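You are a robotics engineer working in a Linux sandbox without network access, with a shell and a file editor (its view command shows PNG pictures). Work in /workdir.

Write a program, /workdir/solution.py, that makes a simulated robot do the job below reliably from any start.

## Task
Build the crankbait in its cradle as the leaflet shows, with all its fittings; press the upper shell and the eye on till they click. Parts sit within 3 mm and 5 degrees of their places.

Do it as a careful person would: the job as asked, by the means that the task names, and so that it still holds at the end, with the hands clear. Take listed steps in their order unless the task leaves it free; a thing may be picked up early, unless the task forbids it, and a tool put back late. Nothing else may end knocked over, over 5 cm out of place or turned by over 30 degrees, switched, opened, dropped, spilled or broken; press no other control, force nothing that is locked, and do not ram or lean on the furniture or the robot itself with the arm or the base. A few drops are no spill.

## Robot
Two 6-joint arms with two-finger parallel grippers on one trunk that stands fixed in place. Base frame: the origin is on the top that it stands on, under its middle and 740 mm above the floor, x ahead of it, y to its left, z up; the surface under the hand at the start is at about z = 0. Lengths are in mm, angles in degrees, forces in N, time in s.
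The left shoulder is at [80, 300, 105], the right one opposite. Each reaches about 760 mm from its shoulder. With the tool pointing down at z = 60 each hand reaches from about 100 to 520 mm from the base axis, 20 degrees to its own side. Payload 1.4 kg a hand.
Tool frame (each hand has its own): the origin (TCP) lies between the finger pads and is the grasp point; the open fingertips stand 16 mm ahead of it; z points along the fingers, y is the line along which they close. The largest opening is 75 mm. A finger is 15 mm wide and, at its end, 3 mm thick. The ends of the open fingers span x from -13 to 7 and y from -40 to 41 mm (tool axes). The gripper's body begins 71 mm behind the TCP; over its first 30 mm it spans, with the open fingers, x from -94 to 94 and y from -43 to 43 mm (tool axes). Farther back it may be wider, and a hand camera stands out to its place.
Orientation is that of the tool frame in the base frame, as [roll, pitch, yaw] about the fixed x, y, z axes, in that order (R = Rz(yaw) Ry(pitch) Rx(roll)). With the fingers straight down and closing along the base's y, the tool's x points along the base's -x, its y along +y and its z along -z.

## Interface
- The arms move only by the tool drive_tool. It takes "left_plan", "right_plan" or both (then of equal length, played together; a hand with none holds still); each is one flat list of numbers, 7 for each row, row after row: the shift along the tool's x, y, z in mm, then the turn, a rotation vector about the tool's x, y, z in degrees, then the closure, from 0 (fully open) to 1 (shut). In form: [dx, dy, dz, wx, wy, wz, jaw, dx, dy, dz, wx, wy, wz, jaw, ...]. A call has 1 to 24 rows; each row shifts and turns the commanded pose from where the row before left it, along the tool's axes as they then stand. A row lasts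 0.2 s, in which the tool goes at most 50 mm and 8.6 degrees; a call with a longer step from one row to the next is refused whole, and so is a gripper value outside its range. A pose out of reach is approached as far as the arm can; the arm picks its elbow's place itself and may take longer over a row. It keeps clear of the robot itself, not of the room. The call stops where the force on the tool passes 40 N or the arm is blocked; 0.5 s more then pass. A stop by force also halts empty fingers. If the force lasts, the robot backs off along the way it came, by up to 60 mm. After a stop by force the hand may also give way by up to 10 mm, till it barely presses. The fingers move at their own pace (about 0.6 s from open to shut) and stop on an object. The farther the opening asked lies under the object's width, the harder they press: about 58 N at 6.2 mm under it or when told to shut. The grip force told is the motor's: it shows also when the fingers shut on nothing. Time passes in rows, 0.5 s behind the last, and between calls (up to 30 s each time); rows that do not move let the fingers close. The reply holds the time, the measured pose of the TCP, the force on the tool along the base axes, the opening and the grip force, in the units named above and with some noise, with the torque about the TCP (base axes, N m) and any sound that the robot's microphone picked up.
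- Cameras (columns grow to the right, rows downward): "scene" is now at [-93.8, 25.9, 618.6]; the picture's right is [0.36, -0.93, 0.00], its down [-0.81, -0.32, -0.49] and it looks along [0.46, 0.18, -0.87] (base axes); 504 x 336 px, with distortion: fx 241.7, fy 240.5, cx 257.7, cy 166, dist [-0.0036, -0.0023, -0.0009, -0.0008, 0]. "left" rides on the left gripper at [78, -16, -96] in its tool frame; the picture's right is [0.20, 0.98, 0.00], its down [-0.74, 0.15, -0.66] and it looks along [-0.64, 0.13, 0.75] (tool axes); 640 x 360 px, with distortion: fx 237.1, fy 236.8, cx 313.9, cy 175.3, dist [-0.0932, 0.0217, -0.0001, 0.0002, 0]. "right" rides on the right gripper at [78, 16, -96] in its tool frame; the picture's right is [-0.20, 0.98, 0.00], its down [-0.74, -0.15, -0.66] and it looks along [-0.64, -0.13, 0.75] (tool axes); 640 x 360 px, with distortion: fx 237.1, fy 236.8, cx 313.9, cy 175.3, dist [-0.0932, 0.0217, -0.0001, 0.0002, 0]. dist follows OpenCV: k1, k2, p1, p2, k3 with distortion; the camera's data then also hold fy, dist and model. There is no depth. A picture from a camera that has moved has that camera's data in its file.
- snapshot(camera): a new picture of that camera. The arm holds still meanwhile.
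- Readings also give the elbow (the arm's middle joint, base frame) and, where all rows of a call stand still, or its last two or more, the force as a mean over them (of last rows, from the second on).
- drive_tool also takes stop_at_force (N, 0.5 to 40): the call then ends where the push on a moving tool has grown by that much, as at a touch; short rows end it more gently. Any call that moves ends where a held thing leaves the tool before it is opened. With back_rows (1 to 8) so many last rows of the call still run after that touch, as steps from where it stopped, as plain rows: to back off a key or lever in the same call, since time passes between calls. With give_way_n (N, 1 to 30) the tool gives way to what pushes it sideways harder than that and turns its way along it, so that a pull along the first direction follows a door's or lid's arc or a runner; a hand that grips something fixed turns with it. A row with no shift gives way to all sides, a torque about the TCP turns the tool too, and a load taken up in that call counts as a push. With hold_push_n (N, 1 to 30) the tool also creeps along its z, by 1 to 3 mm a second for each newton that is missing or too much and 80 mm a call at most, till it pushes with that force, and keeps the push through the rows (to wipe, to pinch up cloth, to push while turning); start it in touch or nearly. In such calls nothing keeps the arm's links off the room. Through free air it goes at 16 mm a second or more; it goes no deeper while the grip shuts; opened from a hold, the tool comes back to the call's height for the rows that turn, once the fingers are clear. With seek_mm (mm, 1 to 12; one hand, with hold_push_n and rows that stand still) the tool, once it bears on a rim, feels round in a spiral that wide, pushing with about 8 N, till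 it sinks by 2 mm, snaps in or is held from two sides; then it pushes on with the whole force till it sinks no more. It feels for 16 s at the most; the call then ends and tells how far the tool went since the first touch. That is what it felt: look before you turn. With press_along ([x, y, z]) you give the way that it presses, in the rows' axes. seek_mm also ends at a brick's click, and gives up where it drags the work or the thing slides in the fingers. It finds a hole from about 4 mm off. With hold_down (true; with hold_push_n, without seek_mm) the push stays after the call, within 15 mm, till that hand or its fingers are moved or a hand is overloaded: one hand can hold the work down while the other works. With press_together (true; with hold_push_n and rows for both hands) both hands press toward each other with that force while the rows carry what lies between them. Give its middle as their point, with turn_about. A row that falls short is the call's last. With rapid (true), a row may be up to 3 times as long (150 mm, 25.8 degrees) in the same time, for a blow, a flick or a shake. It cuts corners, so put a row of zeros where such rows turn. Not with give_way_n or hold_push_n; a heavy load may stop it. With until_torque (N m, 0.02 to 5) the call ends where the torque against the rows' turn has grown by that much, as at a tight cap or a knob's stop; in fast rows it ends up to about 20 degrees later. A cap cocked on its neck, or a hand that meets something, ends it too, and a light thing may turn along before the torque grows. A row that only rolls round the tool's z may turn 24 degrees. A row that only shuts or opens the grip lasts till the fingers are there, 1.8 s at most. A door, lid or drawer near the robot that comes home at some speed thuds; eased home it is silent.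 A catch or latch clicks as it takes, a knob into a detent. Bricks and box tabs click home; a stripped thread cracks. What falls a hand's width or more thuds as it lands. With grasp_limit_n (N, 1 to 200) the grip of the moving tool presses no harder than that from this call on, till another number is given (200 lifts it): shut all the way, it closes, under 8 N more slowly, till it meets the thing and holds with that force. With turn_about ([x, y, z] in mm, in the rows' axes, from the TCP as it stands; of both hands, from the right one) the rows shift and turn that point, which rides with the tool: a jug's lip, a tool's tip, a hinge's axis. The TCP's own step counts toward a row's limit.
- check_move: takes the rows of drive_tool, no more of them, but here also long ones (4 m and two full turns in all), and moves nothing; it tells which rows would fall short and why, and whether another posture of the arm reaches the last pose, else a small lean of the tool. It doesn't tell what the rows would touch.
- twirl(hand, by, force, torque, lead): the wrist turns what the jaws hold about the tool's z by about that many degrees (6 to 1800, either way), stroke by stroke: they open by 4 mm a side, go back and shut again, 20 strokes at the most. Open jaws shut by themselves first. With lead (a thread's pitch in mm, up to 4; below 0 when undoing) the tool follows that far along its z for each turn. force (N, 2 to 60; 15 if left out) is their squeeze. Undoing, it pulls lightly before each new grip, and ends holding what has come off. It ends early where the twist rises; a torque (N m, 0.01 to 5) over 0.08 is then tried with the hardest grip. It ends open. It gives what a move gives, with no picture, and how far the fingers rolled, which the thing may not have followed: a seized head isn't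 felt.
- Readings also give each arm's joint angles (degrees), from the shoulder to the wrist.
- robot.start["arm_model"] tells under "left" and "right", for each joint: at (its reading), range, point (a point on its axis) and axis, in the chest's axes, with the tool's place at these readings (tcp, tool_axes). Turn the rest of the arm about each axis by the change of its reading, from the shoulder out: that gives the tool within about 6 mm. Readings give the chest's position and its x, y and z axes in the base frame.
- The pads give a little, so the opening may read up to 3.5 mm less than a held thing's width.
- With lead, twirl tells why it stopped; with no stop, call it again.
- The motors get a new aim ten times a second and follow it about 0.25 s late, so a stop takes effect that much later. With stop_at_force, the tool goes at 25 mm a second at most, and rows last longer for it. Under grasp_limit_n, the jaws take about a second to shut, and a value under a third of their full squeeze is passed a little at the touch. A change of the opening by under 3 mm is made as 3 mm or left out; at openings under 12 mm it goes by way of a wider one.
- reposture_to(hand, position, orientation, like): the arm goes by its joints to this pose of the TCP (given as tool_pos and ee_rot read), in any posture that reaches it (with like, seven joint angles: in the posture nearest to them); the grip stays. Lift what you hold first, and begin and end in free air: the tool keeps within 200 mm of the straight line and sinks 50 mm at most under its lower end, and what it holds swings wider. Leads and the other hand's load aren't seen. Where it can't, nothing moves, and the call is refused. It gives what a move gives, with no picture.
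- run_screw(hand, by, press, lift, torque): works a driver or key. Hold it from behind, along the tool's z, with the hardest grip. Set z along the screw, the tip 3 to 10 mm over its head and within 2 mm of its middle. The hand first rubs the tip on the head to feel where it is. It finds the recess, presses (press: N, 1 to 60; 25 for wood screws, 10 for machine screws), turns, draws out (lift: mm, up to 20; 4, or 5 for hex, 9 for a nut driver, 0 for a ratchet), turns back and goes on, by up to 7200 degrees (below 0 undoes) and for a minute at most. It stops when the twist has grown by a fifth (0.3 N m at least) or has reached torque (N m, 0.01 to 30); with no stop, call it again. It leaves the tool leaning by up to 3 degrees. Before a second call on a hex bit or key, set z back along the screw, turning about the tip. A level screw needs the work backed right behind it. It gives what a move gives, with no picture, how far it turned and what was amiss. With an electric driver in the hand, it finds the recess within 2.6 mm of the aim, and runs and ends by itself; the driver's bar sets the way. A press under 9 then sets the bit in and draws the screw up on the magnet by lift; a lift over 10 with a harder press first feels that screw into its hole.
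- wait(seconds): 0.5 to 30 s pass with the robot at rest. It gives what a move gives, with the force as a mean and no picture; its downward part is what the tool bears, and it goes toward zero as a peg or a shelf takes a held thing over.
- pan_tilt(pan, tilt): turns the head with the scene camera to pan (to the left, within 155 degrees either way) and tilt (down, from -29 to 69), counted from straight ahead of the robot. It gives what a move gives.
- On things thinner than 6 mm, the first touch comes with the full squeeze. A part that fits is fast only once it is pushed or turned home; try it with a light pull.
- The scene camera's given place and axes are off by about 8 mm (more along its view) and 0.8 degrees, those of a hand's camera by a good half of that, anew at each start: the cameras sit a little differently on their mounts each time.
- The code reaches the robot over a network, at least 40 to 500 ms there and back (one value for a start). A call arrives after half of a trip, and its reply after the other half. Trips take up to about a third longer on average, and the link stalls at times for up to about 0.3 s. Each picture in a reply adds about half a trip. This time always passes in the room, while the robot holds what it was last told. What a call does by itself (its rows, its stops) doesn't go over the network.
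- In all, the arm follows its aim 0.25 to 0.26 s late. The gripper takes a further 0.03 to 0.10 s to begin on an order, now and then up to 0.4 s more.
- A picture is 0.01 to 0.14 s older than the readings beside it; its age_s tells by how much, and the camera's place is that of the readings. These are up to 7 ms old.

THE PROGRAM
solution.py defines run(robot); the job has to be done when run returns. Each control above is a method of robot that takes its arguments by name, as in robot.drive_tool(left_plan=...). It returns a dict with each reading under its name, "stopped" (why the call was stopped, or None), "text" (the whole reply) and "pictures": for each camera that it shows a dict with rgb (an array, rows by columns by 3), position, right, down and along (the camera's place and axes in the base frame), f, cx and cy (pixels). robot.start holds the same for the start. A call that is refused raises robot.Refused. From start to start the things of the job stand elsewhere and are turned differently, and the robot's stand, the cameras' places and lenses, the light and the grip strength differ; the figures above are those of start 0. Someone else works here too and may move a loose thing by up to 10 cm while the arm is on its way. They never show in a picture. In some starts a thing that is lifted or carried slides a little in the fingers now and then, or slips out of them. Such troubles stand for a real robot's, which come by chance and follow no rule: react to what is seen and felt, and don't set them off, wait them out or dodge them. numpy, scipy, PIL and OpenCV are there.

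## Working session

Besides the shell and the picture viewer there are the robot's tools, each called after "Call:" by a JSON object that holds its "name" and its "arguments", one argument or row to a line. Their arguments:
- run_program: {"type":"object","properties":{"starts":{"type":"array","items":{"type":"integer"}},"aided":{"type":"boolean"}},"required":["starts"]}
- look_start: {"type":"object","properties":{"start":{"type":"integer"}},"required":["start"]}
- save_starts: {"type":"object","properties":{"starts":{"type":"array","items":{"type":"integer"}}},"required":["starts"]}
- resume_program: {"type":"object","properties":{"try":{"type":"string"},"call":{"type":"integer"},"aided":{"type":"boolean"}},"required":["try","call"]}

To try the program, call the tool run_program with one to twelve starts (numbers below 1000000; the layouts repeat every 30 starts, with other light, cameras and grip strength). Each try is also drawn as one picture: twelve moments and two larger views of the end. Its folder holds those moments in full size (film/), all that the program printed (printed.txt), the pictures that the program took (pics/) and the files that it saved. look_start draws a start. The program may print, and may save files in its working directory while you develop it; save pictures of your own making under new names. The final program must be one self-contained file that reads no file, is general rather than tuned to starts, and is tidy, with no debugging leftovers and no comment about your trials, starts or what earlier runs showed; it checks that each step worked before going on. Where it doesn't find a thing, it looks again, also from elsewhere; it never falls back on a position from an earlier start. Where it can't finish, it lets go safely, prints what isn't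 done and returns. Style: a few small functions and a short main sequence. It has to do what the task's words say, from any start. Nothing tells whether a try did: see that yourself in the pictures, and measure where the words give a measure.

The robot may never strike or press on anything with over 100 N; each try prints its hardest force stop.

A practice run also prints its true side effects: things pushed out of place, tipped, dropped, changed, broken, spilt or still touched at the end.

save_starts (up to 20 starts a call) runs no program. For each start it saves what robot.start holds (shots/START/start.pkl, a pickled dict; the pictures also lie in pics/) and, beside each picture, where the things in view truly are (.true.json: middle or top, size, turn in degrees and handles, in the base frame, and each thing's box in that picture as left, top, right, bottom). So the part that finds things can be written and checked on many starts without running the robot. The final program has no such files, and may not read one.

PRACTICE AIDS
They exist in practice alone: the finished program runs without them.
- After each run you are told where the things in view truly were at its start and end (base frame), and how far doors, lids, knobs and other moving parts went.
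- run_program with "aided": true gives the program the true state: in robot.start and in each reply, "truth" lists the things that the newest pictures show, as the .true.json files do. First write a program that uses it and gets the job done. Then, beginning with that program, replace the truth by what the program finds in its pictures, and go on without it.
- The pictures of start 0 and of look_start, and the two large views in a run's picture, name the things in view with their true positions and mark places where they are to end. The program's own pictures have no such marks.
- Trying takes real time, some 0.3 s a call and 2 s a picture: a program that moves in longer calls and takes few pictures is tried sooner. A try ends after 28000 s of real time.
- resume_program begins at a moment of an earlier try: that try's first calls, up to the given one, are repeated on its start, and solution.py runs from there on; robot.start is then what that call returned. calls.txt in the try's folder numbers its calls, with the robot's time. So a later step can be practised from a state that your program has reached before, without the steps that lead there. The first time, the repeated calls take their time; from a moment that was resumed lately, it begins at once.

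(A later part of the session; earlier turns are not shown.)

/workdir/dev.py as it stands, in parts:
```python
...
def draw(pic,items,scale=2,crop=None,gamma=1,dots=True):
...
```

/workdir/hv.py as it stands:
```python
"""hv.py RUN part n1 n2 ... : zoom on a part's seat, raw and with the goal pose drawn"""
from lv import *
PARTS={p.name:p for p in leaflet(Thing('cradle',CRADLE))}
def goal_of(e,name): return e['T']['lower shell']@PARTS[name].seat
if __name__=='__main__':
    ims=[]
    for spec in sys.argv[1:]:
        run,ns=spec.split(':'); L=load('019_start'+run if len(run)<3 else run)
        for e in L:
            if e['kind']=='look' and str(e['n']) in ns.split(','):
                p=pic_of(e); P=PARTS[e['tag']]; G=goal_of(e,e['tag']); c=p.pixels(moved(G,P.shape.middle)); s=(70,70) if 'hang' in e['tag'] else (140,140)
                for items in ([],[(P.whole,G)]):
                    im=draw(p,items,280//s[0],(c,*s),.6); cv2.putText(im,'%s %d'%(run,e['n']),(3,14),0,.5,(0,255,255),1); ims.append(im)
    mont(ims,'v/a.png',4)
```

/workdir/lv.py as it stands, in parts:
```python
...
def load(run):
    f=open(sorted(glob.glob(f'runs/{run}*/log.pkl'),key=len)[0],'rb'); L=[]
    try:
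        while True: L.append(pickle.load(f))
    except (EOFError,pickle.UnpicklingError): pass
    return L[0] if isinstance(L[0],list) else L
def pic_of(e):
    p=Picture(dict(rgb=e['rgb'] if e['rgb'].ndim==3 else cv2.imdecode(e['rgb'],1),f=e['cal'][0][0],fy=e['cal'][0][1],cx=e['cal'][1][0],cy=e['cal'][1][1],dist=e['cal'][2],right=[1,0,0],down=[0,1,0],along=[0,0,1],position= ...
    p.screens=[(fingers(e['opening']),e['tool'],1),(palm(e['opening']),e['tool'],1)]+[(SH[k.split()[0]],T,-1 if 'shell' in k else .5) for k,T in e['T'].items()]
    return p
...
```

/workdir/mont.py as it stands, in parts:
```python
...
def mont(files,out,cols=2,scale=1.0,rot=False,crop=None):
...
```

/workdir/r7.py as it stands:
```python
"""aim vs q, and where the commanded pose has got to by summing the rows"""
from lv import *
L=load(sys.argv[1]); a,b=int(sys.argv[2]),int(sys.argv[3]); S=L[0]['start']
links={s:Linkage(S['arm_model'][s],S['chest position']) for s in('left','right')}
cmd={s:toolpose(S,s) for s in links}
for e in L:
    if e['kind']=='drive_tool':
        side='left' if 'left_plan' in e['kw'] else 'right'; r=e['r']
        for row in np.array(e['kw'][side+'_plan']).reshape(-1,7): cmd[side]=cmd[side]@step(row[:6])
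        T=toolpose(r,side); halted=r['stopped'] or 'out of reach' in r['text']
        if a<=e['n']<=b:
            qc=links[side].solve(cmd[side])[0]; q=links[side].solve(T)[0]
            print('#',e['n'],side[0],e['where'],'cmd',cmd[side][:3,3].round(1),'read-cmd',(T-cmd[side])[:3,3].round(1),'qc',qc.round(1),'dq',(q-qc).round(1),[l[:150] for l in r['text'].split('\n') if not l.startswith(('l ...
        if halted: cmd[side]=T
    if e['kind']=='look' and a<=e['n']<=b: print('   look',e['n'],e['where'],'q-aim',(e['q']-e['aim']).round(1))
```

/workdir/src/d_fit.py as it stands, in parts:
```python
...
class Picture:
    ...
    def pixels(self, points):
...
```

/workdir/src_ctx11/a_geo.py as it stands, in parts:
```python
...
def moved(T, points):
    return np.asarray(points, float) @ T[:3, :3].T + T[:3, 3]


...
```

```bash
cd /workdir; cat x7.py; head -40 runs/020_start9/printed.txt | cut -c1-300;  python3 r7.py 024_start59 470 520 | cut -c1-230 | grep -v look | head -50
```

```text
def run(robot):
    robot=Spy(robot); bench=Bench(robot)
    try:
        arm=bench.arms[0]; arm.set_jaws(0,30)
        def tau():
            r=robot.last; T,ax,pt=arm.links.chain(arm.q); return np.cross(ax,T[:3,3]-pt)@np.array(r['left_contact_force'])/1000+ax@np.array(r['left_moment'])
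        X=[];Y=[]
        P=lambda z,dx=0,dy=0,lean=0: hand(230+dx,-60+dy+200,z,-40,lean)
        arm.settle(P(120)); arm.settle(P(60))
        for dz,dx,dy in [(16,0,0),(6,0,0),(-4,0,0),(-4,8,0),(-4,-8,0),(-4,0,8),(-4,0,-8),(-10,0,0),(16,0,0)]:
            arm.settle(P(dz,dx,dy),free=False); X.append(arm.q-arm.aim); Y.append(tau()); print(robot.last['left_tool_pos'],robot.last['left_contact_force'],X[-1],Y[-1])
        X=np.array(X);Y=np.array(Y); print('k',np.array([np.polyfit(X[:,j],Y[:,j],1)[0] for j in range(6)])*57.3,np.array([np.corrcoef(X[:,j],Y[:,j])[0,1] for j in range(6)]))
        arm.settle(P(40)); print('free',arm.q-arm.aim)
        arm.play([arm.aim+arm.trim]*10,hold_push_n=20,press_along=(-arm.T[2,:3]).tolist()); print(robot.last['left_tool_pos'],robot.last['left_contact_force'])
        arm.move(at(z=60)@arm.T); print(robot.last['left_tool_pos'],arm.q-arm.aim)
        T=arm.links.pose(arm.q); q=arm.q; t=robot.last['clock']
        r=robot.reposture_to(hand='left',position=robot.last['left_tool_pos'],orientation=robot.last['left_ee_rot'],like=robot.last['left_joint angles']); print(r['text'][:200],r['clock']-t,r['left_tool_pos']); arm.read(r); arm.aim=q
        arm.settle(P(40),free=False); print('after',arm.q-arm.aim)
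    finally: dump()
[229.0, 140.5, 26.4] [-1.7, 1.1, 7.9] [ 0.09 -1.16 -1.19  2.43 -0.01 -0.07] [ 0.15 -1.49 -0.77  0.85 -0.07 -0.05]
[228.7, 140.3, 26.0] [-1.3, 0.8, 16.6] [-0.02 -2.4  -2.27  4.54 -0.2   0.22] [ 0.02 -3.36 -2.57  1.12 -0.08  0.06]
[228.7, 140.3, 25.6] [-1.0, 0.8, 25.1] [ 0.   -3.71 -3.3   6.68 -0.19  0.14] [ 0.   -5.09 -4.17  1.49 -0.09  0.03]
[229.9, 140.8, 25.9] [-0.6, -0.3, 25.7] [ 0.16 -3.51 -3.21  7.75 -1.35  0.3 ] [ 0.18 -5.33 -4.5   1.4  -0.28  0.03]
[227.1, 139.7, 25.5] [0.3, 1.8, 25.8] [-0.26 -3.78 -3.5   5.8   0.69 -0.32] [-0.35 -5.31 -4.59  1.26  0.24 -0.08]
[229.4, 141.7, 25.5] [-1.6, 0.2, 25.4] [ 0.06 -3.6  -3.62  5.95 -1.57  0.4 ] [ 0.22 -5.22 -4.39  1.34 -0.32  0.07]
[228.2, 138.7, 26.1] [0.1, 1.1, 24.8] [-0.18 -3.59 -3.24  7.67  0.94 -0.14] [-0.21 -5.11 -4.21  1.44  0.1  -0.05]
[227.9, 140.4, 23.9] [-0.6, 0.4, 29.1] [ 0.3  -3.93 -4.07  8.18 -0.02 -0.16] [ 0.03 -6.02 -5.08  1.53 -0.11  0.01]
[228.6, 140.2, 26.3] [-1.4, 2.4, 8.3] [ 0.15 -1.27 -1.07  2.31 -0.11 -0.11] [-0.22 -1.5  -0.6   1.05  0.12  0.  ]
k [39.67 89.06 89.86  5.61 11.29 10.69] [0.61 0.99 0.99 0.94 0.89 0.88]
free [ 0.01  0.11 -0.04  0.02  0.29 -0.05]
[231.3, 138.9, 25.9] [0.9, -0.4, 20.8]
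[230.5, 139.7, 62.1] [ 0.11  1.51  4.16 -5.    0.22 -0.15]
clock: 56.8
left_tool_pos: [230.8, 139.7, 62.0]
left_ee_rot: [179.9, 0.3, 139.9]
left_contact_force: [-0.4, 0.4, -0.2]
left_moment: [0.02, 0.0, -0.04]
left_opening: 0.0
left_grasp_force: 31.8
left_joi 1.0 [230.8, 139.7, 62.0]
after [-0.03  0.21 -0.05  0.09  0.04 -0.09]
# 470 r swing<travel cmd [186.7  -3.9  86.9] read-cmd [ 3.   2.2 -3.5] qc [ 50.2   6.9 110.9  60.6  72.3  98.6] dq [ 0.1  0.9 -0.4 -0.7  0.6 -0.5] []
# 472 r swing<travel cmd [159.6  -5.6  83.9] read-cmd [ 0.5 -0.2 -0.4] qc [ 69.6   1.  112.8  46.9  86.4  -1.4] dq [-0.5  0.7 -0.7  0.8 -0.8  0.2] []
# 474 l set_jaws<pick cmd [303.2 387.5 545.6] read-cmd [-0.4  2.9 -3. ] qc [-19.8 -20.   54.3  55.6  90.   -0.2] dq [-0.8 -0.   0.3  0.3 -0.3 -0.1] []
# 475 r swing<park cmd [ 303.6 -388.5  545.6] read-cmd [ 2.5  1.8 -1.6] qc [-19.9 -20.3  54.9  55.   90.   -0.1] dq [ 1.2 -0.1  0.7 -0.5  1.  -0.1] []
# 476 l swing<travel cmd [143.6  23.8  58. ] read-cmd [ 3.4 -1.7  1.5] qc [64.  19.6 99.5 68.3 82.3 32.6] dq [-0.1 -0.9  0.3 -1.   0.6  0. ] []
# 478 l wiggle<settle cmd [142.5  23.5  39.3] read-cmd [ 0.5  0.9 -2.4] qc [ 64.2  21.1 102.   64.6  82.3  33. ] dq [-0.3  0.   0.6 -0.5 -0.1  0.3] []
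# 480 l move<descend cmd [143.   22.5  16.7] read-cmd [0.3 0.5 4.5] qc [ 64.3  23.1 104.7  59.9  82.5  33.1] dq [-0.2 -0.7 -0.1  0.6 -0.2  0.2] []
# 481 l set_jaws<pick cmd [143.   22.5  16.7] read-cmd [-0.7 -1.4  4.5] qc [ 64.3  23.1 104.7  59.9  82.5  33.1] dq [-0.1 -0.7 -0.2  0.3 -0.6  0.3] []
# 483 l move<rise cmd [142.3  20.7  60. ] read-cmd [ 1.  -0.1 -2.1] qc [64.3 19.7 98.9 68.4 82.  33.1] dq [-0.3  0.3  0.1 -0.3 -0.2  0.1] []
# 485 l swing<travel cmd [257.7 273.7  76.3] read-cmd [ 0.6 -4.1 -3.4] qc [ 19.4  -0.7 118.7  69.8  94.7 -39.1] dq [ 0.4  0.3  0.3 -1.  -0.7  0.8] []
# 487 l wiggle<settle cmd [258.7 273.9  57.1] read-cmd [-2.1  1.2 -3.2] qc [ 25.7   7.3 119.2  68.4 104.4 -30.7] dq [-0.2 -0.   0.8 -0.6 -0.2 -0.1] []
# 489 l wiggle<settle cmd [259.6 272.2  57. ] read-cmd [-2.3  1.  -3.5] qc [ 25.7   8.1 118.5  68.9 103.9 -30.6] dq [-0.1 -0.   0.9 -0.7 -0.1  0.1] []
# 491 l bear<hook_in cmd [258.2 261.5  37.8] read-cmd [-0.4  9.1 -1. ] qc [ 19.5   2.2 124.2  60.7  90.7 -39.6] dq [-0.3 -0.   0.8 -0.4  2.7  0.6] []
# 493 l release<insert cmd [259.2 269.8  39.9] read-cmd [-1.3  2.  -2.6] qc [ 19.4   2.1 124.3  61.   93.5 -39.2] dq [-0.2  0.   0.7 -0.5  0.3  0.1] []
# 494 l set_jaws<release cmd [259.2 269.8  39.9] read-cmd [-1.3  2.  -2.6] qc [ 19.4   2.1 124.3  61.   93.5 -39.2] dq [-0.3  0.1  0.7 -0.5  0.2  0.2] []
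# 495 l move<rise cmd [259.6 271.1  76.6] read-cmd [-1.5  0.9 -1.5] qc [ 19.3  -0.5 118.2  69.7  93.8 -39.2] dq [-0.1 -0.2  0.5 -0.3 -0.   0.2] []
# 496 l swing<travel cmd [273.4 249.4 106.8] read-cmd [-6.1  2.9 -6.3] qc [ 17.   -8.8 115.9  68.4  84.4 -44.3] dq [-0.   0.1  1.5 -0.1  0.4  0.8] []
# 498 l swing<travel cmd [270.8 259.  108.2] read-cmd [ 2.3 -1.7 -1.2] qc [  2.3 -12.8 119.1  74.1  94.   90.9] dq [-0.   0.   0.3 -1.  -0.6 -0.5] []
# 500 l swing<travel cmd [433.2 444.9  92.5] read-cmd [-7.5 -1.5 -1.1] qc [-34.   22.3  89.8  64.5  73.6 100.1] dq [-0.3 -1.4  2.  -0.4  0.3 -0.4] []
# 502 l swing<travel cmd [479.9 509.4 113.5] read-cmd [-5.8  4.7  0.4] qc [-28.2  42.1  48.8  77.5  72.9 -57.8] dq [-0.8 -1.6  2.7 -1.5  0.1  0.2] []
# 504 l set_jaws<pick cmd [479.9 509.4 113.5] read-cmd [-4.9  4.6  0.9] qc [-28.2  42.1  48.8  77.5  72.9 -57.8] dq [-0.8 -1.5  2.4 -1.4  0.1  0.1] []
# 505 l swing<travel cmd [508.7 539.   63.5] read-cmd [-6.8  2.9  3. ] qc [ -14.    60.6   38.2   87.4  121.9 -107. ] dq [-0.7 -3.1  4.9 -2.6 -0.7  0.3] []
# 507 l wiggle<settle cmd [509.6 539.4  44.7] read-cmd [-4.6  3.3 -1.7] qc [ -14.    59.3   44.9   81.2  121.9 -107.7] dq [-0.6 -0.9  2.  -1.  -0.3 -0.1] []
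# 508 l wiggle<settle cmd [512.1 539.   43. ] read-cmd [-2.9  1.6 -4.3] qc [ -13.9   60.    44.    81.3  122.  -107.6] dq [-0.4 -0.8  2.3 -1.5 -0.5 -0.2] []
# 509 l wiggle<settle cmd [510.9 538.8  44.3] read-cmd [-3.9  3.4 -4. ] qc [ -13.9   60.    43.7   82.   122.1 -107.5] dq [-0.5 -0.8  2.3 -1.5 -0.2 -0.2] []
# 511 l move<descend cmd [510.9 539.3  27.2] read-cmd [-3.   2.2  1. ] qc [ -13.9   60.4   46.8   78.5  122.  -107.5] dq [-0.4 -1.   1.5 -0.9 -0.2  0.2] []
# 512 l move<descend cmd [510.9 539.3  25.7] read-cmd [-2.9  2.1 -1.4] qc [ -13.9   60.4   47.1   78.2  122.  -107.5] dq [-0.3 -0.9  2.  -1.3  0.  -0. ] []
# 513 l set_jaws<pick cmd [510.9 539.3  25.7] read-cmd [-4.   0.8 -2.6] qc [ -13.9   60.4   47.1   78.2  122.  -107.5] dq [-0.2 -1.1  2.5 -1.4 -0.1 -0.1] []
# 515 l move<rise cmd [508.8 538.6  62.2] read-cmd [-4.3  2.4 -7.5] qc [ -13.9   59.9   39.8   86.3  122.  -107.5] dq [-0.4 -0.8  3.2 -2.  -0.2 -0.1] []
# 517 l swing<travel cmd [219.6   8.7 153.8] read-cmd [ 2.7  4.7 -4.5] qc [ 42.3  -5.9 113.7  48.6  65.   70.9] dq [-0.7 -0.   0.6  0.2  0.7 -0.2] []
# 518 l swing<travel cmd [160.6  -7.8  47.5] read-cmd [3.8 3.1 0.7] qc [ 49.1  10.8 122.7  44.   58.1  92.5] dq [-0.6 -0.8  0.4 -0.1  0.8 -0.6] []
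# 520 l wiggle<settle cmd [160.8  -8.6  34.2] read-cmd [ 0.4  1.5 -3.2] qc [ 49.   12.9 123.9  41.3  57.7  92.6] dq [-0.1 -0.   0.8 -0.8  0.3  0.6] []
```

```bash
cd /workdir; python3 q21.py 024 2>&1 | cut -c1-220 | head -70; cat iv.py | head -30
```

```text
fin      24.30:504 T | [ 1.3 -3.1  6.6] t12 true z35 t12 y1 | [-0.3  0.8  0.2] t0 true z23 t1 y0 F-1 q[ 12. 114.] lean 30
fin      24.35:399 T | [ 2.1 -2.9  7.3] t12 true z36 t12 y2 | [ 0.2  1.  -1.3] t0 true z23 t1 y0 F1 q[  7. 120.] lean 30
fin      24.51:572 T | [ 2.  -3.4  6.4] t12 true z35 t13 y1 | [-0.8  0.7  0.7] t0 true z24 t2 y1 F0 q[29. 87.] lean 9
fin      24.59:492 T | [ 1.8 -2.   5.7] t12 true z35 t13 y0 | [-2.4  0.1 -1.2] t0 true z23 t0 y0 F-1 q[  2. 125.] lean -9
hanger 1 24.30:333 T | [-3.3 -1.9  5.5] t12 true z29 t17 y1 | [ 0.8 -0.1  1. ] t0 true z23 t3 y1 F1 q[  5. 122.] lean -5
hanger 1 24.35:293 T | [-4.1 -1.9  8.7] t12 true z33 t13 y0 | [ 0.5  0.8 -0.3] t0 true z22 t3 y0 F2 q[54. 50.] lean -20
hanger 1 24.37:277 F | [-3.2 -1.4  7.3] t12 true z31 t13 y0 | [5.4 4.7 4.6] t2 true z26 t2 y0 F1 q[  5. 120.] lean -1
hanger 1 24.37:285 F | [-2.7 -0.9  7.2] t12 true z31 t14 y0 | [7.  3.1 4.3] t2 true z26 t2 y0 F1 q[  4. 120.] lean 0
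hanger 1 24.37:293 F | [-3.5 -1.2  7.4] t12 true z31 t14 y0 | [7.6 5.8 5.1] t2 true z27 t2 y0 F1 q[  3. 121.] lean 0
hanger 1 24.37:328 T | [-2.8 -2.8  8.3] t12 true z33 t13 y0 | [0.5 0.6 1.1] t0 true z23 t0 y0 F-0 q[ 19. 109.] lean -19
hanger 1 24.41:258 T | [-2.6 -0.9  8.3] t12 true z32 t14 y0 | [ 0.6 -0.1  0.2] t0 true z22 t1 y0 F-0 q[  3. 124.] lean -11
hanger 1 24.51:497 T | [-3.1 -1.1  6.4] t12 true z31 t12 y1 | [0.8 0.6 0.4] t0 true z23 t1 y1 F-1 q[ 13. 111.] lean 0
hanger 1 24.59:374 F | [-2.4 -1.4  8.1] t12 true z32 t14 y-1 | [1.4 2.5 0.8] t0 true z23 t2 y-1 F-0 q[35. 85.] lean -20
hanger 1 24.59:387 T | [-2.6 -1.9  7.9] t12 true z32 t13 y0 | [0.7 1.  0.8] t0 true z23 t3 y0 F0 q[35. 86.] lean -19
hanger 2 24.30:360 T | [-1.9 -1.6  6.7] t12 true z32 t21 y0 | [ 0.5  0.2 -0.4] t0 true z24 t3 y0 F-0 q[ 12. 111.] lean 3
hanger 2 24.35:345 T | [-2.9 -0.8  7. ] t12 true z31 t14 y0 | [ 0.5  0.8 -0. ] t0 true z22 t1 y0 F0 q[ 10. 113.] lean 11
hanger 2 24.37:354 F | [-4.1 -2.   3. ] t12 true z27 t11 y0 | [11.9  7.9  3.7] t2 true z26 t5 y-1 F1 q[38. 75.] lean 31
hanger 2 24.37:364 F | [-3.8 -2.4  6.7] t12 true z31 t10 y0 | [12.   8.   3.6] t2 true z26 t6 y0 F0 q[40. 71.] lean 29
hanger 2 24.37:379 F | [-0.  -0.2  8.1] t8 true z32 t5 y0 | [11.8  8.4  3.6] t3 true z26 t8 y-1 F0 q[43. 66.] lean 26
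hanger 2 24.37:419 F | [-2.4 -2.5  8.2] t12 true z33 t14 y0 | [ 0.5 -0.6  2.1] t0 true z25 t0 y0 F2 q[ -0. 131.] lean -20
hanger 2 24.37:427 F | [-2.1 -2.5  7.7] t12 true z32 t13 y0 | [5.7 1.4 1.7] t1 true z25 t3 y1 F3 q[  0. 132.] lean -21
hanger 2 24.37:435 F | [-3.3 -2.5  7.3] t12 true z32 t13 y0 | [ 0.7 -0.8  0.1] t0 true z24 t8 y0 F1 q[  1. 132.] lean -24
hanger 2 24.37:475 T | [-3.3 -1.   8. ] t12 true z32 t11 y1 | [ 0.8  0.6 -0.2] t0 true z22 t2 y1 F1 q[  0. 131.] lean -19
hanger 2 24.51:521 T | [-2.2 -2.1  7. ] t12 true z31 t11 y3 | [ 0.6  0.5 -0.3] t0 true z23 t5 y2 F2 q[ 12. 113.] lean 0
hanger 2 24.59:415 T | [-2.5 -0.8  6.2] t12 true z30 t13 y0 | [0.5 0.7 1.4] t0 true z23 t1 y0 F1 q[28. 96.] lean -18
lip      24.30:423 F | [1.3 1.4 9.2] t10 true z42 t38 y6 | [-2.3 13.6  2.5] t2 true z34 t35 y0 F4 q[ 28. 103.] lean -34
lip      24.30:431 F | [ 1.6 -0.1 15.5] t8 true z48 t37 y4 | [-1.9 12.8  2.4] t2 true z34 t35 y0 F3 q[ 28. 104.] lean -34
lip      24.30:440 F | [ 3.4  0.5 15.4] t11 true z48 t36 y6 | [-0.9 12.5  1.3] t2 true z33 t35 y-1 F3 q[ 28. 104.] lean -34
lip      24.30:478 T | [ 1.4  0.5 13. ] t11 true z39 t11 y1 | [-1.7  0.6  0.5] t0 true z25 t0 y0 F2 q[ -2. 125.] lean 1
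lip      24.35:371 T | [ 1.5  0.  13.8] t11 true z40 t12 y1 | [-0.4  0.7  1.1] t0 true z25 t1 y0 F3 q[  9. 115.] lean 19
lip      24.37:517 T | [ 1.7  1.1 14.6] t11 true z40 t13 y1 | [-2.4  0.8  1.9] t0 true z26 t0 y0 F2 q[48. 54.] lean 9
lip      24.51:548 T | [ 2.9  1.3 14.1] t11 true z40 t12 y1 | [-0.3  0.7  0.3] t0 true z24 t1 y1 F4 q[ -2. 127.] lean -1
lip      24.59:442 T | [ 2.4  1.1 13. ] t11 true z39 t12 y0 | [-0.7  0.8  2.3] t0 true z26 t1 y0 F2 q[ 19. 100.] lean 9
eye 4.35:T0.58  4.35:T0.59  4.51:T0.73  4.59:T0.74
fin 4.30:T0.87  4.35:T0.79  4.37:F0.00 z28 t81  4.37:F0.00 z28 t81  4.37:F0.00 z28 t81  4.37:F0.00 z28 t81  4.37:F0.00 z28 t81  4.51:T0.88  4.59:T0.84
hanger 4.30:T0.81  4.30:T0.83  4.35:T0.77  4.35:T0.90  4.37:T0.83  4.37:T0.85  4.41:T0.83  4.41:F0.53 z22 t0  4.41:F0.53 z22 t0  4.41:F0.55 z22 t0  4.51:T0.90  4.51:T0.82  4.59:T0.82  4.59:T0.90
lip 4.30:T0.74  4.35:T0.74  4.37:T0.70  4.51:T0.77  4.59:T0.84
lower 4.30:T0.86  4.30:T0.83  4.31:F0.00 z10 t0  4.31:F0.00 z10 t0  4.31:F0.00 z10 t0  4.31:F0.00 z10 t0  4.31:F0.00 z10 t0  4.31:F0.00 z10 t0  4.31:F0.00 z10 t0  4.31:F0.00 z10 t0  4.31:F0.00 z10 t0  4.31:F0.00 z10 t0  
rattle 4.30:T1.00  4.30:T0.86  4.35:T0.99  4.35:T0.99  4.37:T0.98  4.37:T0.96  4.41:T0.97  4.41:T0.93  4.51:T0.98  4.51:T0.98  4.59:T0.99  4.59:T1.00
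upper 4.30:F0.00 z15 t166  4.30:F0.00 z15 t166  4.30:F0.00 z15 t166  4.30:F0.05 z15 t166  4.30:F0.04 z15 t166  4.35:T0.80  4.51:T0.84  4.59:T0.81
weight 4.30:T0.98 z23 t180  4.30:T1.00  4.35:T0.99  4.35:T0.99  4.37:T0.99  4.37:T0.98  4.41:T0.98  4.41:T0.96  4.51:T0.98  4.51:T0.97 z23 t180  4.59:T0.99  4.59:T0.98
"""iv.py RUN a b : believed minus true pose of the tagged part, relative to the lower shell"""
from hv import *
def rel(e):
    P=PARTS[e['tag']]; S=e['T']['lower shell']; mid=moved(e['T'][e['tag']],P.whole.middle) if e['tag'] in e['T'] else None
    t=truth_of(e,e['tag'],mid if mid is not None else S[:3,3]); c=[x for x in e['truth'] if x['name']=='lure cradle']
    if not t or not c or mid is None: return ''
    C=at(*c[0]['centre'][:2],0,c[0]['yaw'])@at(-12,0,24); g=moved(P.seat if e['tag']!='eye' else P.seat,P.whole.middle)
    B=inv(S@P.seat)@e['T'][e['tag']]
    return 'belief %s rot %s | true %s y%d t%d'%((moved(inv(S),mid)-g).round(1),unstep(B)[3:].round(0),(moved(inv(C),t['centre'])-g).round(0),wrap(t['yaw']-c[0]['yaw']-yaw_of(P.seat)),t['tilt'])
if __name__=='__main__':
    L=load('019_start'+sys.argv[1] if len(sys.argv[1])<3 else sys.argv[1]); np.set_printoptions(precision=1)
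    for e in L:
        if e['kind']=='look' and int(sys.argv[2])<=e['n']<=int(sys.argv[3]):
            f=[f for f in e['fits'] if f[0] and f[0][0].lower()[:3]==e['tag'][:3]]
            print(e['n'],''.join(c for c in e['where'] if not c.isdigit()),e['side'][0],'F%.0f'%e['push'],''.join(s[0] for s in e['seen']),'s%.2f'%f[-1][2] if f else '',rel(e))
```

```bash
cd /workdir; python3 lv.py 024_start37 229 295 c | cut -c1-190 | head -80; python3 lv.py 024_start37 236 280 vq
```

```text
#229 rattle 2 view<seated<g l tip [312.4 182.9  91.1] o21.6 F1.3 cbl fit [306.2 186.3  13.5] y-1.3 t6.0 s0.96 n140 true [301, 190, 23] y168 t0
  >> seated True
     #230 drive_tool right 1 t 508.3 [305.3, -388.0, 542.9] F [0.8, 1.3, 1.9] open 24.6 0.1 
     #231 drive_tool left 23 t 514.0 [306.1, 391.6, 542.6] F [0.9, -1.7, 2.2] open 21.6 0.1 
     #232 drive_tool right 18 t 518.5 [291.9, -55.9, 75.5] F [0.2, -1.2, 0.0] open 24.6 0.0 
#233 hanger 1 refit<pick<advance r tip [301.6 -59.1  63.5] o24.6 F0.0 b fit [313.9 -74.7  22.3] y-122.3 t0.0 s1.00 n166 true [301, -66, 23] y-122 t0
     #234 drive_tool right 13 t 522.5 [288.5, -61.4, 52.7] F [-0.8, -0.7, -0.1] open 24.6 0.0 
#235 hanger 1 refit<pick<advance r tip [298.3 -64.6  40.5] o24.6 F-0.1 b fit [314.4 -74.9  22.3] y-122.1 t0.0 s0.99 n166 true [301, -66, 23] y-122 t0
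     #236 drive_tool right 6 t 525.3 [288.5, -62.4, 35.6] F [-0.7, -0.8, 0.4] open 24.6 0.2 
     #237 drive_tool right 3 t 526.6 [287.9, -61.6, 35.1] F [-1.4, -2.0, -1.5] open 24.6 0.1 
     #238 drive_tool right 1 t 527.6 [288.7, -60.4, 35.8] F [-0.5, -0.8, 0.1] open 10.8 58.1 
#239 hanger 1 pick<advance<advance r tip [298.8 -64.2  23.9] o10.8 F0.1 b 
     #240 drive_tool right 7 t 530.4 [289.2, -59.4, 71.2] F [0.8, 1.4, 0.3] open 10.8 58.0 
#241 hanger 1 track<pick<advance r tip [299.3 -63.   59.2] o10.8 F0.3 b fit [315.1 -73.3  57.5] y-123.7 t0.8 s0.97 n96 true [302, -65, 59] y-124 t0
     #242 drive_tool right 17 t 535.8 [246.7, 134.0, 78.3] F [-2.0, -3.7, -1.5] open 10.8 58.3 
#243 hanger 1 track<hover<insert r tip [254.4 143.7  64. ] o10.8 F-1.5 cl fit [254.6 162.5  62.6] y-1.2 t0.6 s1.00 n96 true [248, 155, 64] y-1 t1
     #244 drive_tool right 14 t 540.3 [242.3, 138.8, 50.8] F [0.3, -0.4, 0.5] open 10.8 57.8 
#245 hanger 1 watch<line_up<hook_in r tip [246.6 146.8  33.5] o10.8 F0.5 cl 
     #246 drive_tool right 12 t 544.4 [245.0, 139.8, 52.3] F [0.5, 0.3, 0.5] open 10.8 58.0 
#247 hanger 1 watch<line_up<hook_in r tip [249.4 147.9  35. ] o10.8 F0.5 cl 
     #248 drive_tool right 24 t 547.4 [247.9, 140.1, 44.5] F [-0.6, 0.5, 0.4] open 0.0 44.7 stopped in row 7 (right hand): the held thing left the tool; the commanded pose is now the measure
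     #249 drive_tool right 7 t 549.5 [247.9, 140.5, 83.3] F [0.6, 0.9, 0.6] open 0.0 44.3 
     #250 drive_tool right 19 t 555.6 [270.5, 134.3, 100.6] F [-4.0, -3.8, -2.0] open 0.0 44.6 
#251 hanger 1 view<examine<find r tip [270.7 138.   82.1] o0.0 F-2.0 cbl fit [248.6 151.4   5.4] y-0.1 t24.1 s0.98 n166 true [242, 146, 11] y1 t0
     #252 drive_tool right 15 t 562.2 [231.9, 124.8, 92.0] F [3.1, 5.8, 2.5] open 0.0 45.1 
#253 hanger 1 view<examine<find r tip [240.8 131.1  74.7] o0.0 F2.5 cl fit [250.  153.8   5.7] y0.2 t10.9 s0.73 n166 true [242, 146, 11] y1 t0
     #254 drive_tool right 15 t 582.2 [277.4, 115.8, 94.1] F [-0.2, 1.5, -0.5] open 0.0 44.4 
#255 hanger 1 view<examine<find r tip [276.  120.3  75.4] o0.0 F-0.5 cbl fit [249.1 151.9  18.3] y1.1 t27.9 s0.78 n166 true [242, 146, 11] y1 t0
     #256 drive_tool right 8 t 590.1 [229.7, 56.9, 73.7] F [1.1, 2.9, 0.9] open 0.0 44.0 
#257 hanger 1 view<examine<find r tip [237.8  57.8  56.2] o0.0 F0.9 cbl fit [249.1 151.9  18.3] y1.1 t27.9 s0.00 n0 true [242, 146, 11] y1 t0
     #258 drive_tool left 1 t 595.5 [306.0, 391.5, 542.8] F [0.3, -0.2, -0.2] open 24.6 0.0 
     #259 drive_tool right 21 t 600.8 [304.8, -388.4, 541.5] F [1.0, 1.2, -0.3] open 0.0 45.1 
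     #260 drive_tool left 19 t 605.7 [244.9, 145.2, 65.4] F [1.4, -0.6, 0.0] open 24.6 0.0 
#261 hanger 1 refit<pick<advance l tip [249.5 135.1  50.2] o24.6 F0.0 cl fit [248.6 155.9  10. ] y-0.1 t0.0 s0.58 n128 true [242, 146, 11] y1 t0
     #262 drive_tool left 13 t 610.2 [239.6, 149.7, 42.2] F [0.6, 0.0, -0.3] open 24.6 0.1 
     #263 drive_tool left 12 t 613.2 [243.1, 147.5, 44.1] F [-0.1, -0.4, -0.8] open 24.6 0.1 
#264 hanger 1 refit<pick<advance l tip [248.  136.9  28.8] o24.6 F-0.8 cl fit [248.3 154.6  10. ] y0.1 t0.0 s0.62 n130 true [242, 146, 11] y1 t0
     #265 drive_tool left 8 t 616.9 [242.1, 148.3, 26.1] F [-0.2, 0.2, 3.0] open 24.6 0.2 
     #266 drive_tool left 1 t 617.9 [241.9, 148.1, 26.1] F [0.4, -0.2, 2.1] open 11.1 57.6 
#267 hanger 1 pick<advance<advance l tip [246.3 138.2  11.1] o11.1 F2.1 cl 
     #268 drive_tool left 7 t 621.1 [242.4, 147.7, 62.6] F [1.3, 0.2, 0.1] open 11.1 58.3 
#269 hanger 1 track<pick<advance l tip [247.5 137.7  47.4] o11.1 F0.1 cl fit [248.7 153.9  46.8] y-4.4 t0.6 s0.86 n137 true [241, 146, 48] y-4 t1
     #270 drive_tool left 1 t 622.9 [246.1, 160.4, 69.1] F [-0.2, -0.8, -1.5] open 11.1 58.3 
#271 hanger 1 track<hover<insert l tip [251.8 149.9  53.7] o11.1 F-1.5 cl fit [252.1 165.9  52.9] y-1.0 t0.6 s0.85 n137 true [245, 158, 54] y-1 t1
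     #272 drive_tool left 14 t 627.5 [244.8, 161.3, 47.2] F [0.1, -0.7, -0.5] open 11.1 57.9 
#273 hanger 1 watch<line_up<hook_in l tip [249.5 151.4  31.8] o11.1 F-0.5 cl 
     #274 drive_tool left 12 t 631.5 [245.1, 159.3, 47.2] F [-0.9, 1.0, -0.8] open 11.1 58.0 
#275 hanger 1 watch<line_up<hook_in l tip [249.9 148.9  32. ] o11.1 F-0.8 cl 
     #276 drive_tool left 24 t 638.1 [253.7, 164.9, 40.6] F [-0.1, -0.2, 0.6] open 11.1 58.0 
#277 hanger 1 watch<hook_in<g l tip [258.8 155.2  25.9] o11.1 F0.6 cl 
  >> hook_in False [5.4 4.7 4.6] q [ 42.   5. 120.  58.  90. -43.]
     #278 drive_tool left 2 t 640.5 [253.2, 164.7, 40.7] F [-0.1, 0.6, -1.1] open 11.1 57.5 
     #279 drive_tool left 7 t 642.6 [254.6, 163.7, 76.6] F [-0.4, 1.0, 0.6] open 11.1 58.3 
     #280 drive_tool left 1 t 643.8 [250.3, 160.0, 75.6] F [-2.0, 1.1, -0.8] open 11.1 57.7 
#281 hanger 1 track<hover<insert l tip [255.9 149.9  60.5] o11.1 F-0.8 cl fit [255.9 166.1  60.2] y-0.2 t1.4 s0.80 n137 true [249, 158, 61] y0 t1
     #282 drive_tool left 14 t 649.3 [246.3, 160.7, 46.9] F [-0.3, 0.0, -0.7] open 11.1 58.0 
#283 hanger 1 watch<line_up<hook_in l tip [251.2 150.3  31.9] o11.1 F-0.7 cl 
     #284 drive_tool left 24 t 656.2 [255.6, 163.8, 40.2] F [-0.2, -0.4, 0.7] open 11.1 58.0 
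#285 hanger 1 watch<hook_in<g l tip [260.6 153.8  25.6] o11.1 F0.7 cl 
  >> hook_in False [7.  3.1 4.3] q [ 42.   4. 120.  58.  89. -45.]
     #286 drive_tool left 2 t 658.3 [254.2, 163.0, 40.5] F [0.2, 0.5, -0.8] open 11.1 58.4 
     #287 drive_tool left 7 t 660.3 [255.9, 162.1, 76.7] F [0.5, 0.4, -0.3] open 11.1 57.4 
     #288 drive_tool left 1 t 661.5 [252.4, 158.9, 76.0] F [0.9, -0.6, -0.3] open 11.1 58.1 
#289 hanger 1 track<hover<insert l tip [258.3 149.1  61.3] o11.1 F-0.3 cl fit [258.4 165.   60.2] y-0.3 t0.9 s0.84 n137 true [251, 158, 62] y-1 t2
     #290 drive_tool left 14 t 666.8 [246.1, 160.9, 46.8] F [1.0, -1.7, -0.1] open 11.1 58.1 
#291 hanger 1 watch<line_up<hook_in l tip [250.4 150.   32.1] o11.1 F-0.1 cl 
     #292 drive_tool left 24 t 673.4 [256.2, 166.4, 40.8] F [-1.2, 0.6, 0.6] open 11.1 58.1 
#293 hanger 1 watch<hook_in<g l tip [261.3 156.5  26.4] o11.1 F0.6 cl 
  >> hook_in False [7.6 5.8 5.1] q [ 41.   3. 121.  57.  89. -46.]
     #294 drive_tool left 2 t 675.6 [255.4, 166.0, 41.1] F [-0.5, 0.3, 0.2] open 11.1 58.1 
     #295 drive_tool left 7 t 677.7 [256.6, 165.9, 77.2] F [0.3, -1.3, 0.6] open 11.1 58.0 
  >> hook_in False [5.4 4.7 4.6] q [ 42.   5. 120.  58.  90. -43.]
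```

View /workdir/v/a.png

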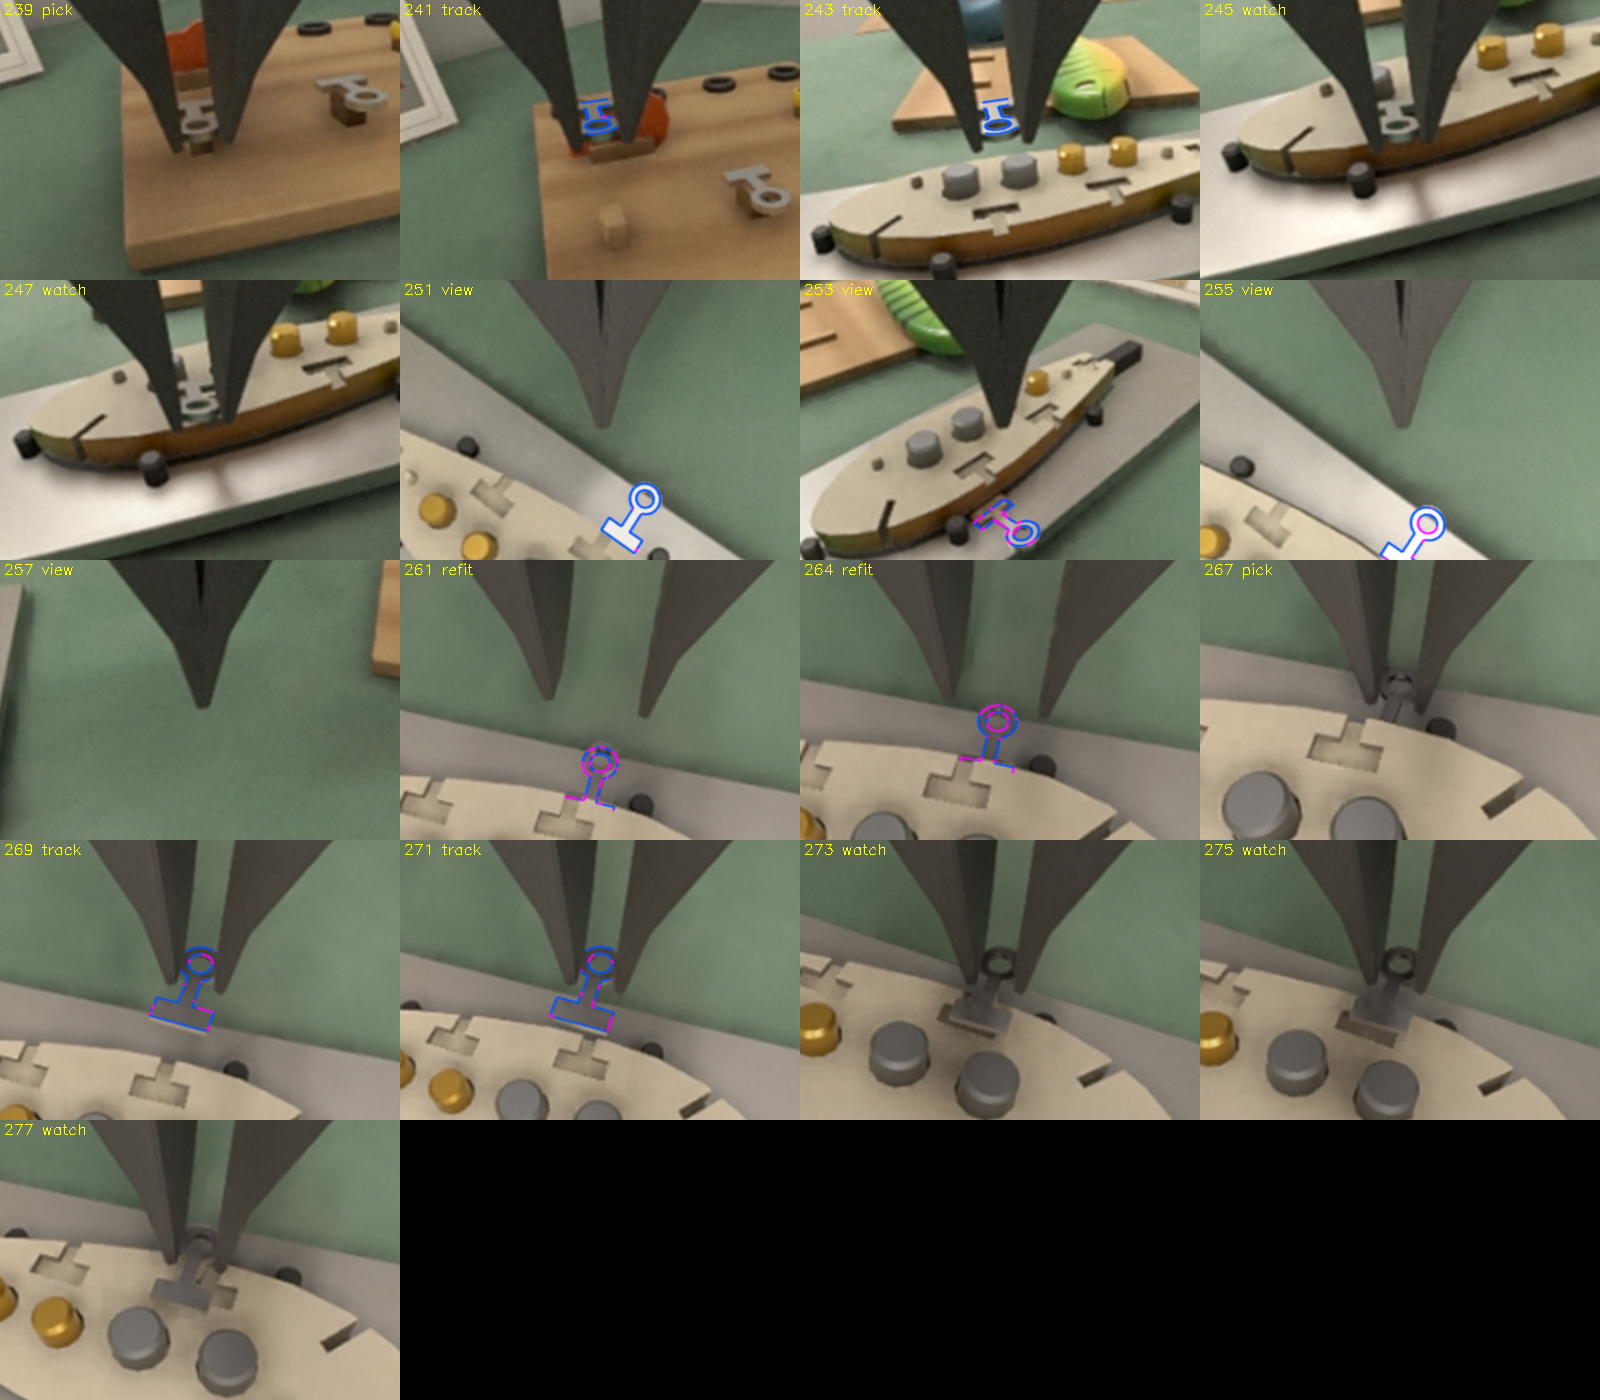

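```bash
cd /workdir; python3 lv.py 024_start37 335 365 c | cut -c1-190 | head -80; python3 lv.py 024_start37 343 436 vq >/dev/null; python3 - <<'EOF'
from lv import *
L=load('024_start37'); ims=[]
for e in L:
    if e['kind']=='look' and e['n'] in (344,346,348,352,354,362,364,415,417,419,425,427,433,435,473,475) or e['kind']=='look' and e['n'] in(353,363,416,426,434,474):
        p=pic_of(e); c=p.pixels(moved(e['tool'],[0,0,18])); im=draw(p,[],4,(c,100,70),.8); cv2.putText(im,'%d %s'%(e['n'],e['where'].split('<')[1]),(3,14),0,.5,(0,255,255),1); ims.append(im)
mont(ims,'v/a.png',4)
EOF
```

```text
#335 hanger 1 view<seated<g l tip [257.8 158.9  85.7] o23.0 F1.9 cl fit [253.9 167.4  22. ] y-0.7 t0.5 s0.83 n332 true [247, 160, 22] y0 t0
  >> seated True
     #336 drive_tool right 1 t 784.5 [302.8, -388.5, 544.6] F [0.3, 0.5, 1.4] open 24.0 0.1 
     #337 drive_tool left 16 t 788.9 [304.9, 394.4, 543.7] F [0.0, -1.7, -3.6] open 23.0 0.1 
     #338 drive_tool right 17 t 793.1 [264.1, -97.1, 77.2] F [0.8, -1.0, 0.4] open 24.0 0.0 
#339 hanger 2 refit<pick<advance r tip [274.2 -99.6  65.5] o24.0 F0.4 b fit [ 288.  -116.6   22.3] y-122.1 t0.0 s1.00 n166 true [274, -109, 23] y-122 t0
     #340 drive_tool right 14 t 797.3 [261.6, -103.7, 52.7] F [0.4, 1.6, 0.2] open 24.0 0.0 
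#341 hanger 2 refit<pick<advance r tip [ 271.6 -106.6   40.9] o24.0 F0.2 b fit [ 288.4 -116.6   22.3] y-122.0 t0.0 s0.99 n166 true [274, -109, 23] y-122 t0
     #342 drive_tool right 6 t 800.0 [262.6, -105.3, 34.9] F [-0.1, 1.3, 0.4] open 24.0 0.0 
     #343 drive_tool right 1 t 801.1 [262.4, -104.9, 35.2] F [-0.9, -1.6, -0.2] open 11.1 57.4 
#344 hanger 2 pick<advance<advance r tip [ 272.8 -108.    23.4] o11.1 F-0.2 b 
     #345 drive_tool right 7 t 803.9 [263.6, -103.0, 72.1] F [-0.2, 1.0, -0.3] open 11.1 58.1 
#346 hanger 2 track<pick<advance r tip [ 273.6 -106.3   60.5] o11.1 F-0.3 b fit [ 289.5 -115.1   60.2] y-119.4 t1.3 s0.91 n100 true [276, -108, 61] y-120 t2
     #347 drive_tool right 17 t 809.5 [291.7, 139.5, 78.6] F [-2.1, -4.7, -1.9] open 11.1 57.8 
#348 hanger 2 track<hover<insert r tip [299.8 149.   63.9] o11.1 F-1.9 cl fit [300.4 167.2  63.3] y-2.0 t0.6 s0.95 n100 true [293, 159, 65] y-2 t1
     #349 drive_tool right 14 t 814.3 [286.9, 143.2, 48.0] F [2.1, 2.5, 1.2] open 11.1 58.3 
     #350 drive_tool right 12 t 817.4 [288.4, 144.8, 53.9] F [1.6, 3.6, 0.4] open 11.1 57.5 
     #351 drive_tool right 12 t 820.4 [286.6, 144.7, 46.1] F [2.9, 3.3, 3.9] open 10.8 58.1 
#352 hanger 2 watch<line_up<hook_in r tip [292.7 152.2  28. ] o10.8 F3.9 cl 
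     #353 drive_tool right 24 t 826.9 [302.3, 151.4, 39.9] F [0.5, 0.9, 0.7] open 10.8 57.9 
#354 hanger 2 watch<hook_in<g r tip [308.4 161.4  24.7] o10.8 F0.7 cl 
  >> hook_in False [11.9  7.9  3.7] q [ 59.  38.  75.  38.  75. -22.]
     #355 drive_tool right 2 t 828.8 [301.6, 150.9, 39.9] F [0.2, 0.1, 0.2] open 10.8 58.2 
     #356 drive_tool right 7 t 830.9 [302.3, 151.7, 74.7] F [1.2, 1.3, 0.3] open 10.8 58.3 
     #357 drive_tool right 1 t 832.0 [294.3, 145.3, 68.5] F [1.2, 2.3, -0.4] open 10.8 57.7 
#358 hanger 2 track<hover<insert r tip [301.  155.3  52.5] o10.8 F-0.4 cl fit [301.3 173.6  52.5] y-1.1 t1.9 s0.99 n96 true [294, 166, 54] y-1 t3
     #359 drive_tool right 14 t 836.3 [288.3, 144.4, 50.8] F [3.3, 5.3, 0.4] open 10.8 57.4 
#360 hanger 2 watch<line_up<hook_in r tip [293.6 151.   31.2] o10.8 F0.4 cl 
     #361 drive_tool right 12 t 839.9 [288.5, 143.8, 49.9] F [0.5, 1.5, -0.1] open 10.8 58.4 
#362 hanger 2 watch<line_up<hook_in r tip [292.9 151.5  31.7] o10.8 F-0.1 cl 
     #363 drive_tool right 24 t 846.2 [302.2, 151.7, 40.2] F [1.4, 0.8, 0.0] open 10.8 58.0 
#364 hanger 2 watch<hook_in<g r tip [308.4 161.3  24.7] o10.8 F0.0 cl 
  >> hook_in False [12.   8.   3.6] q [ 59.  40.  71.  42.  75. -23.]
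     #365 drive_tool right 2 t 847.9 [301.0, 151.7, 40.1] F [0.2, -0.1, -1.3] open 10.8 57.9 
```

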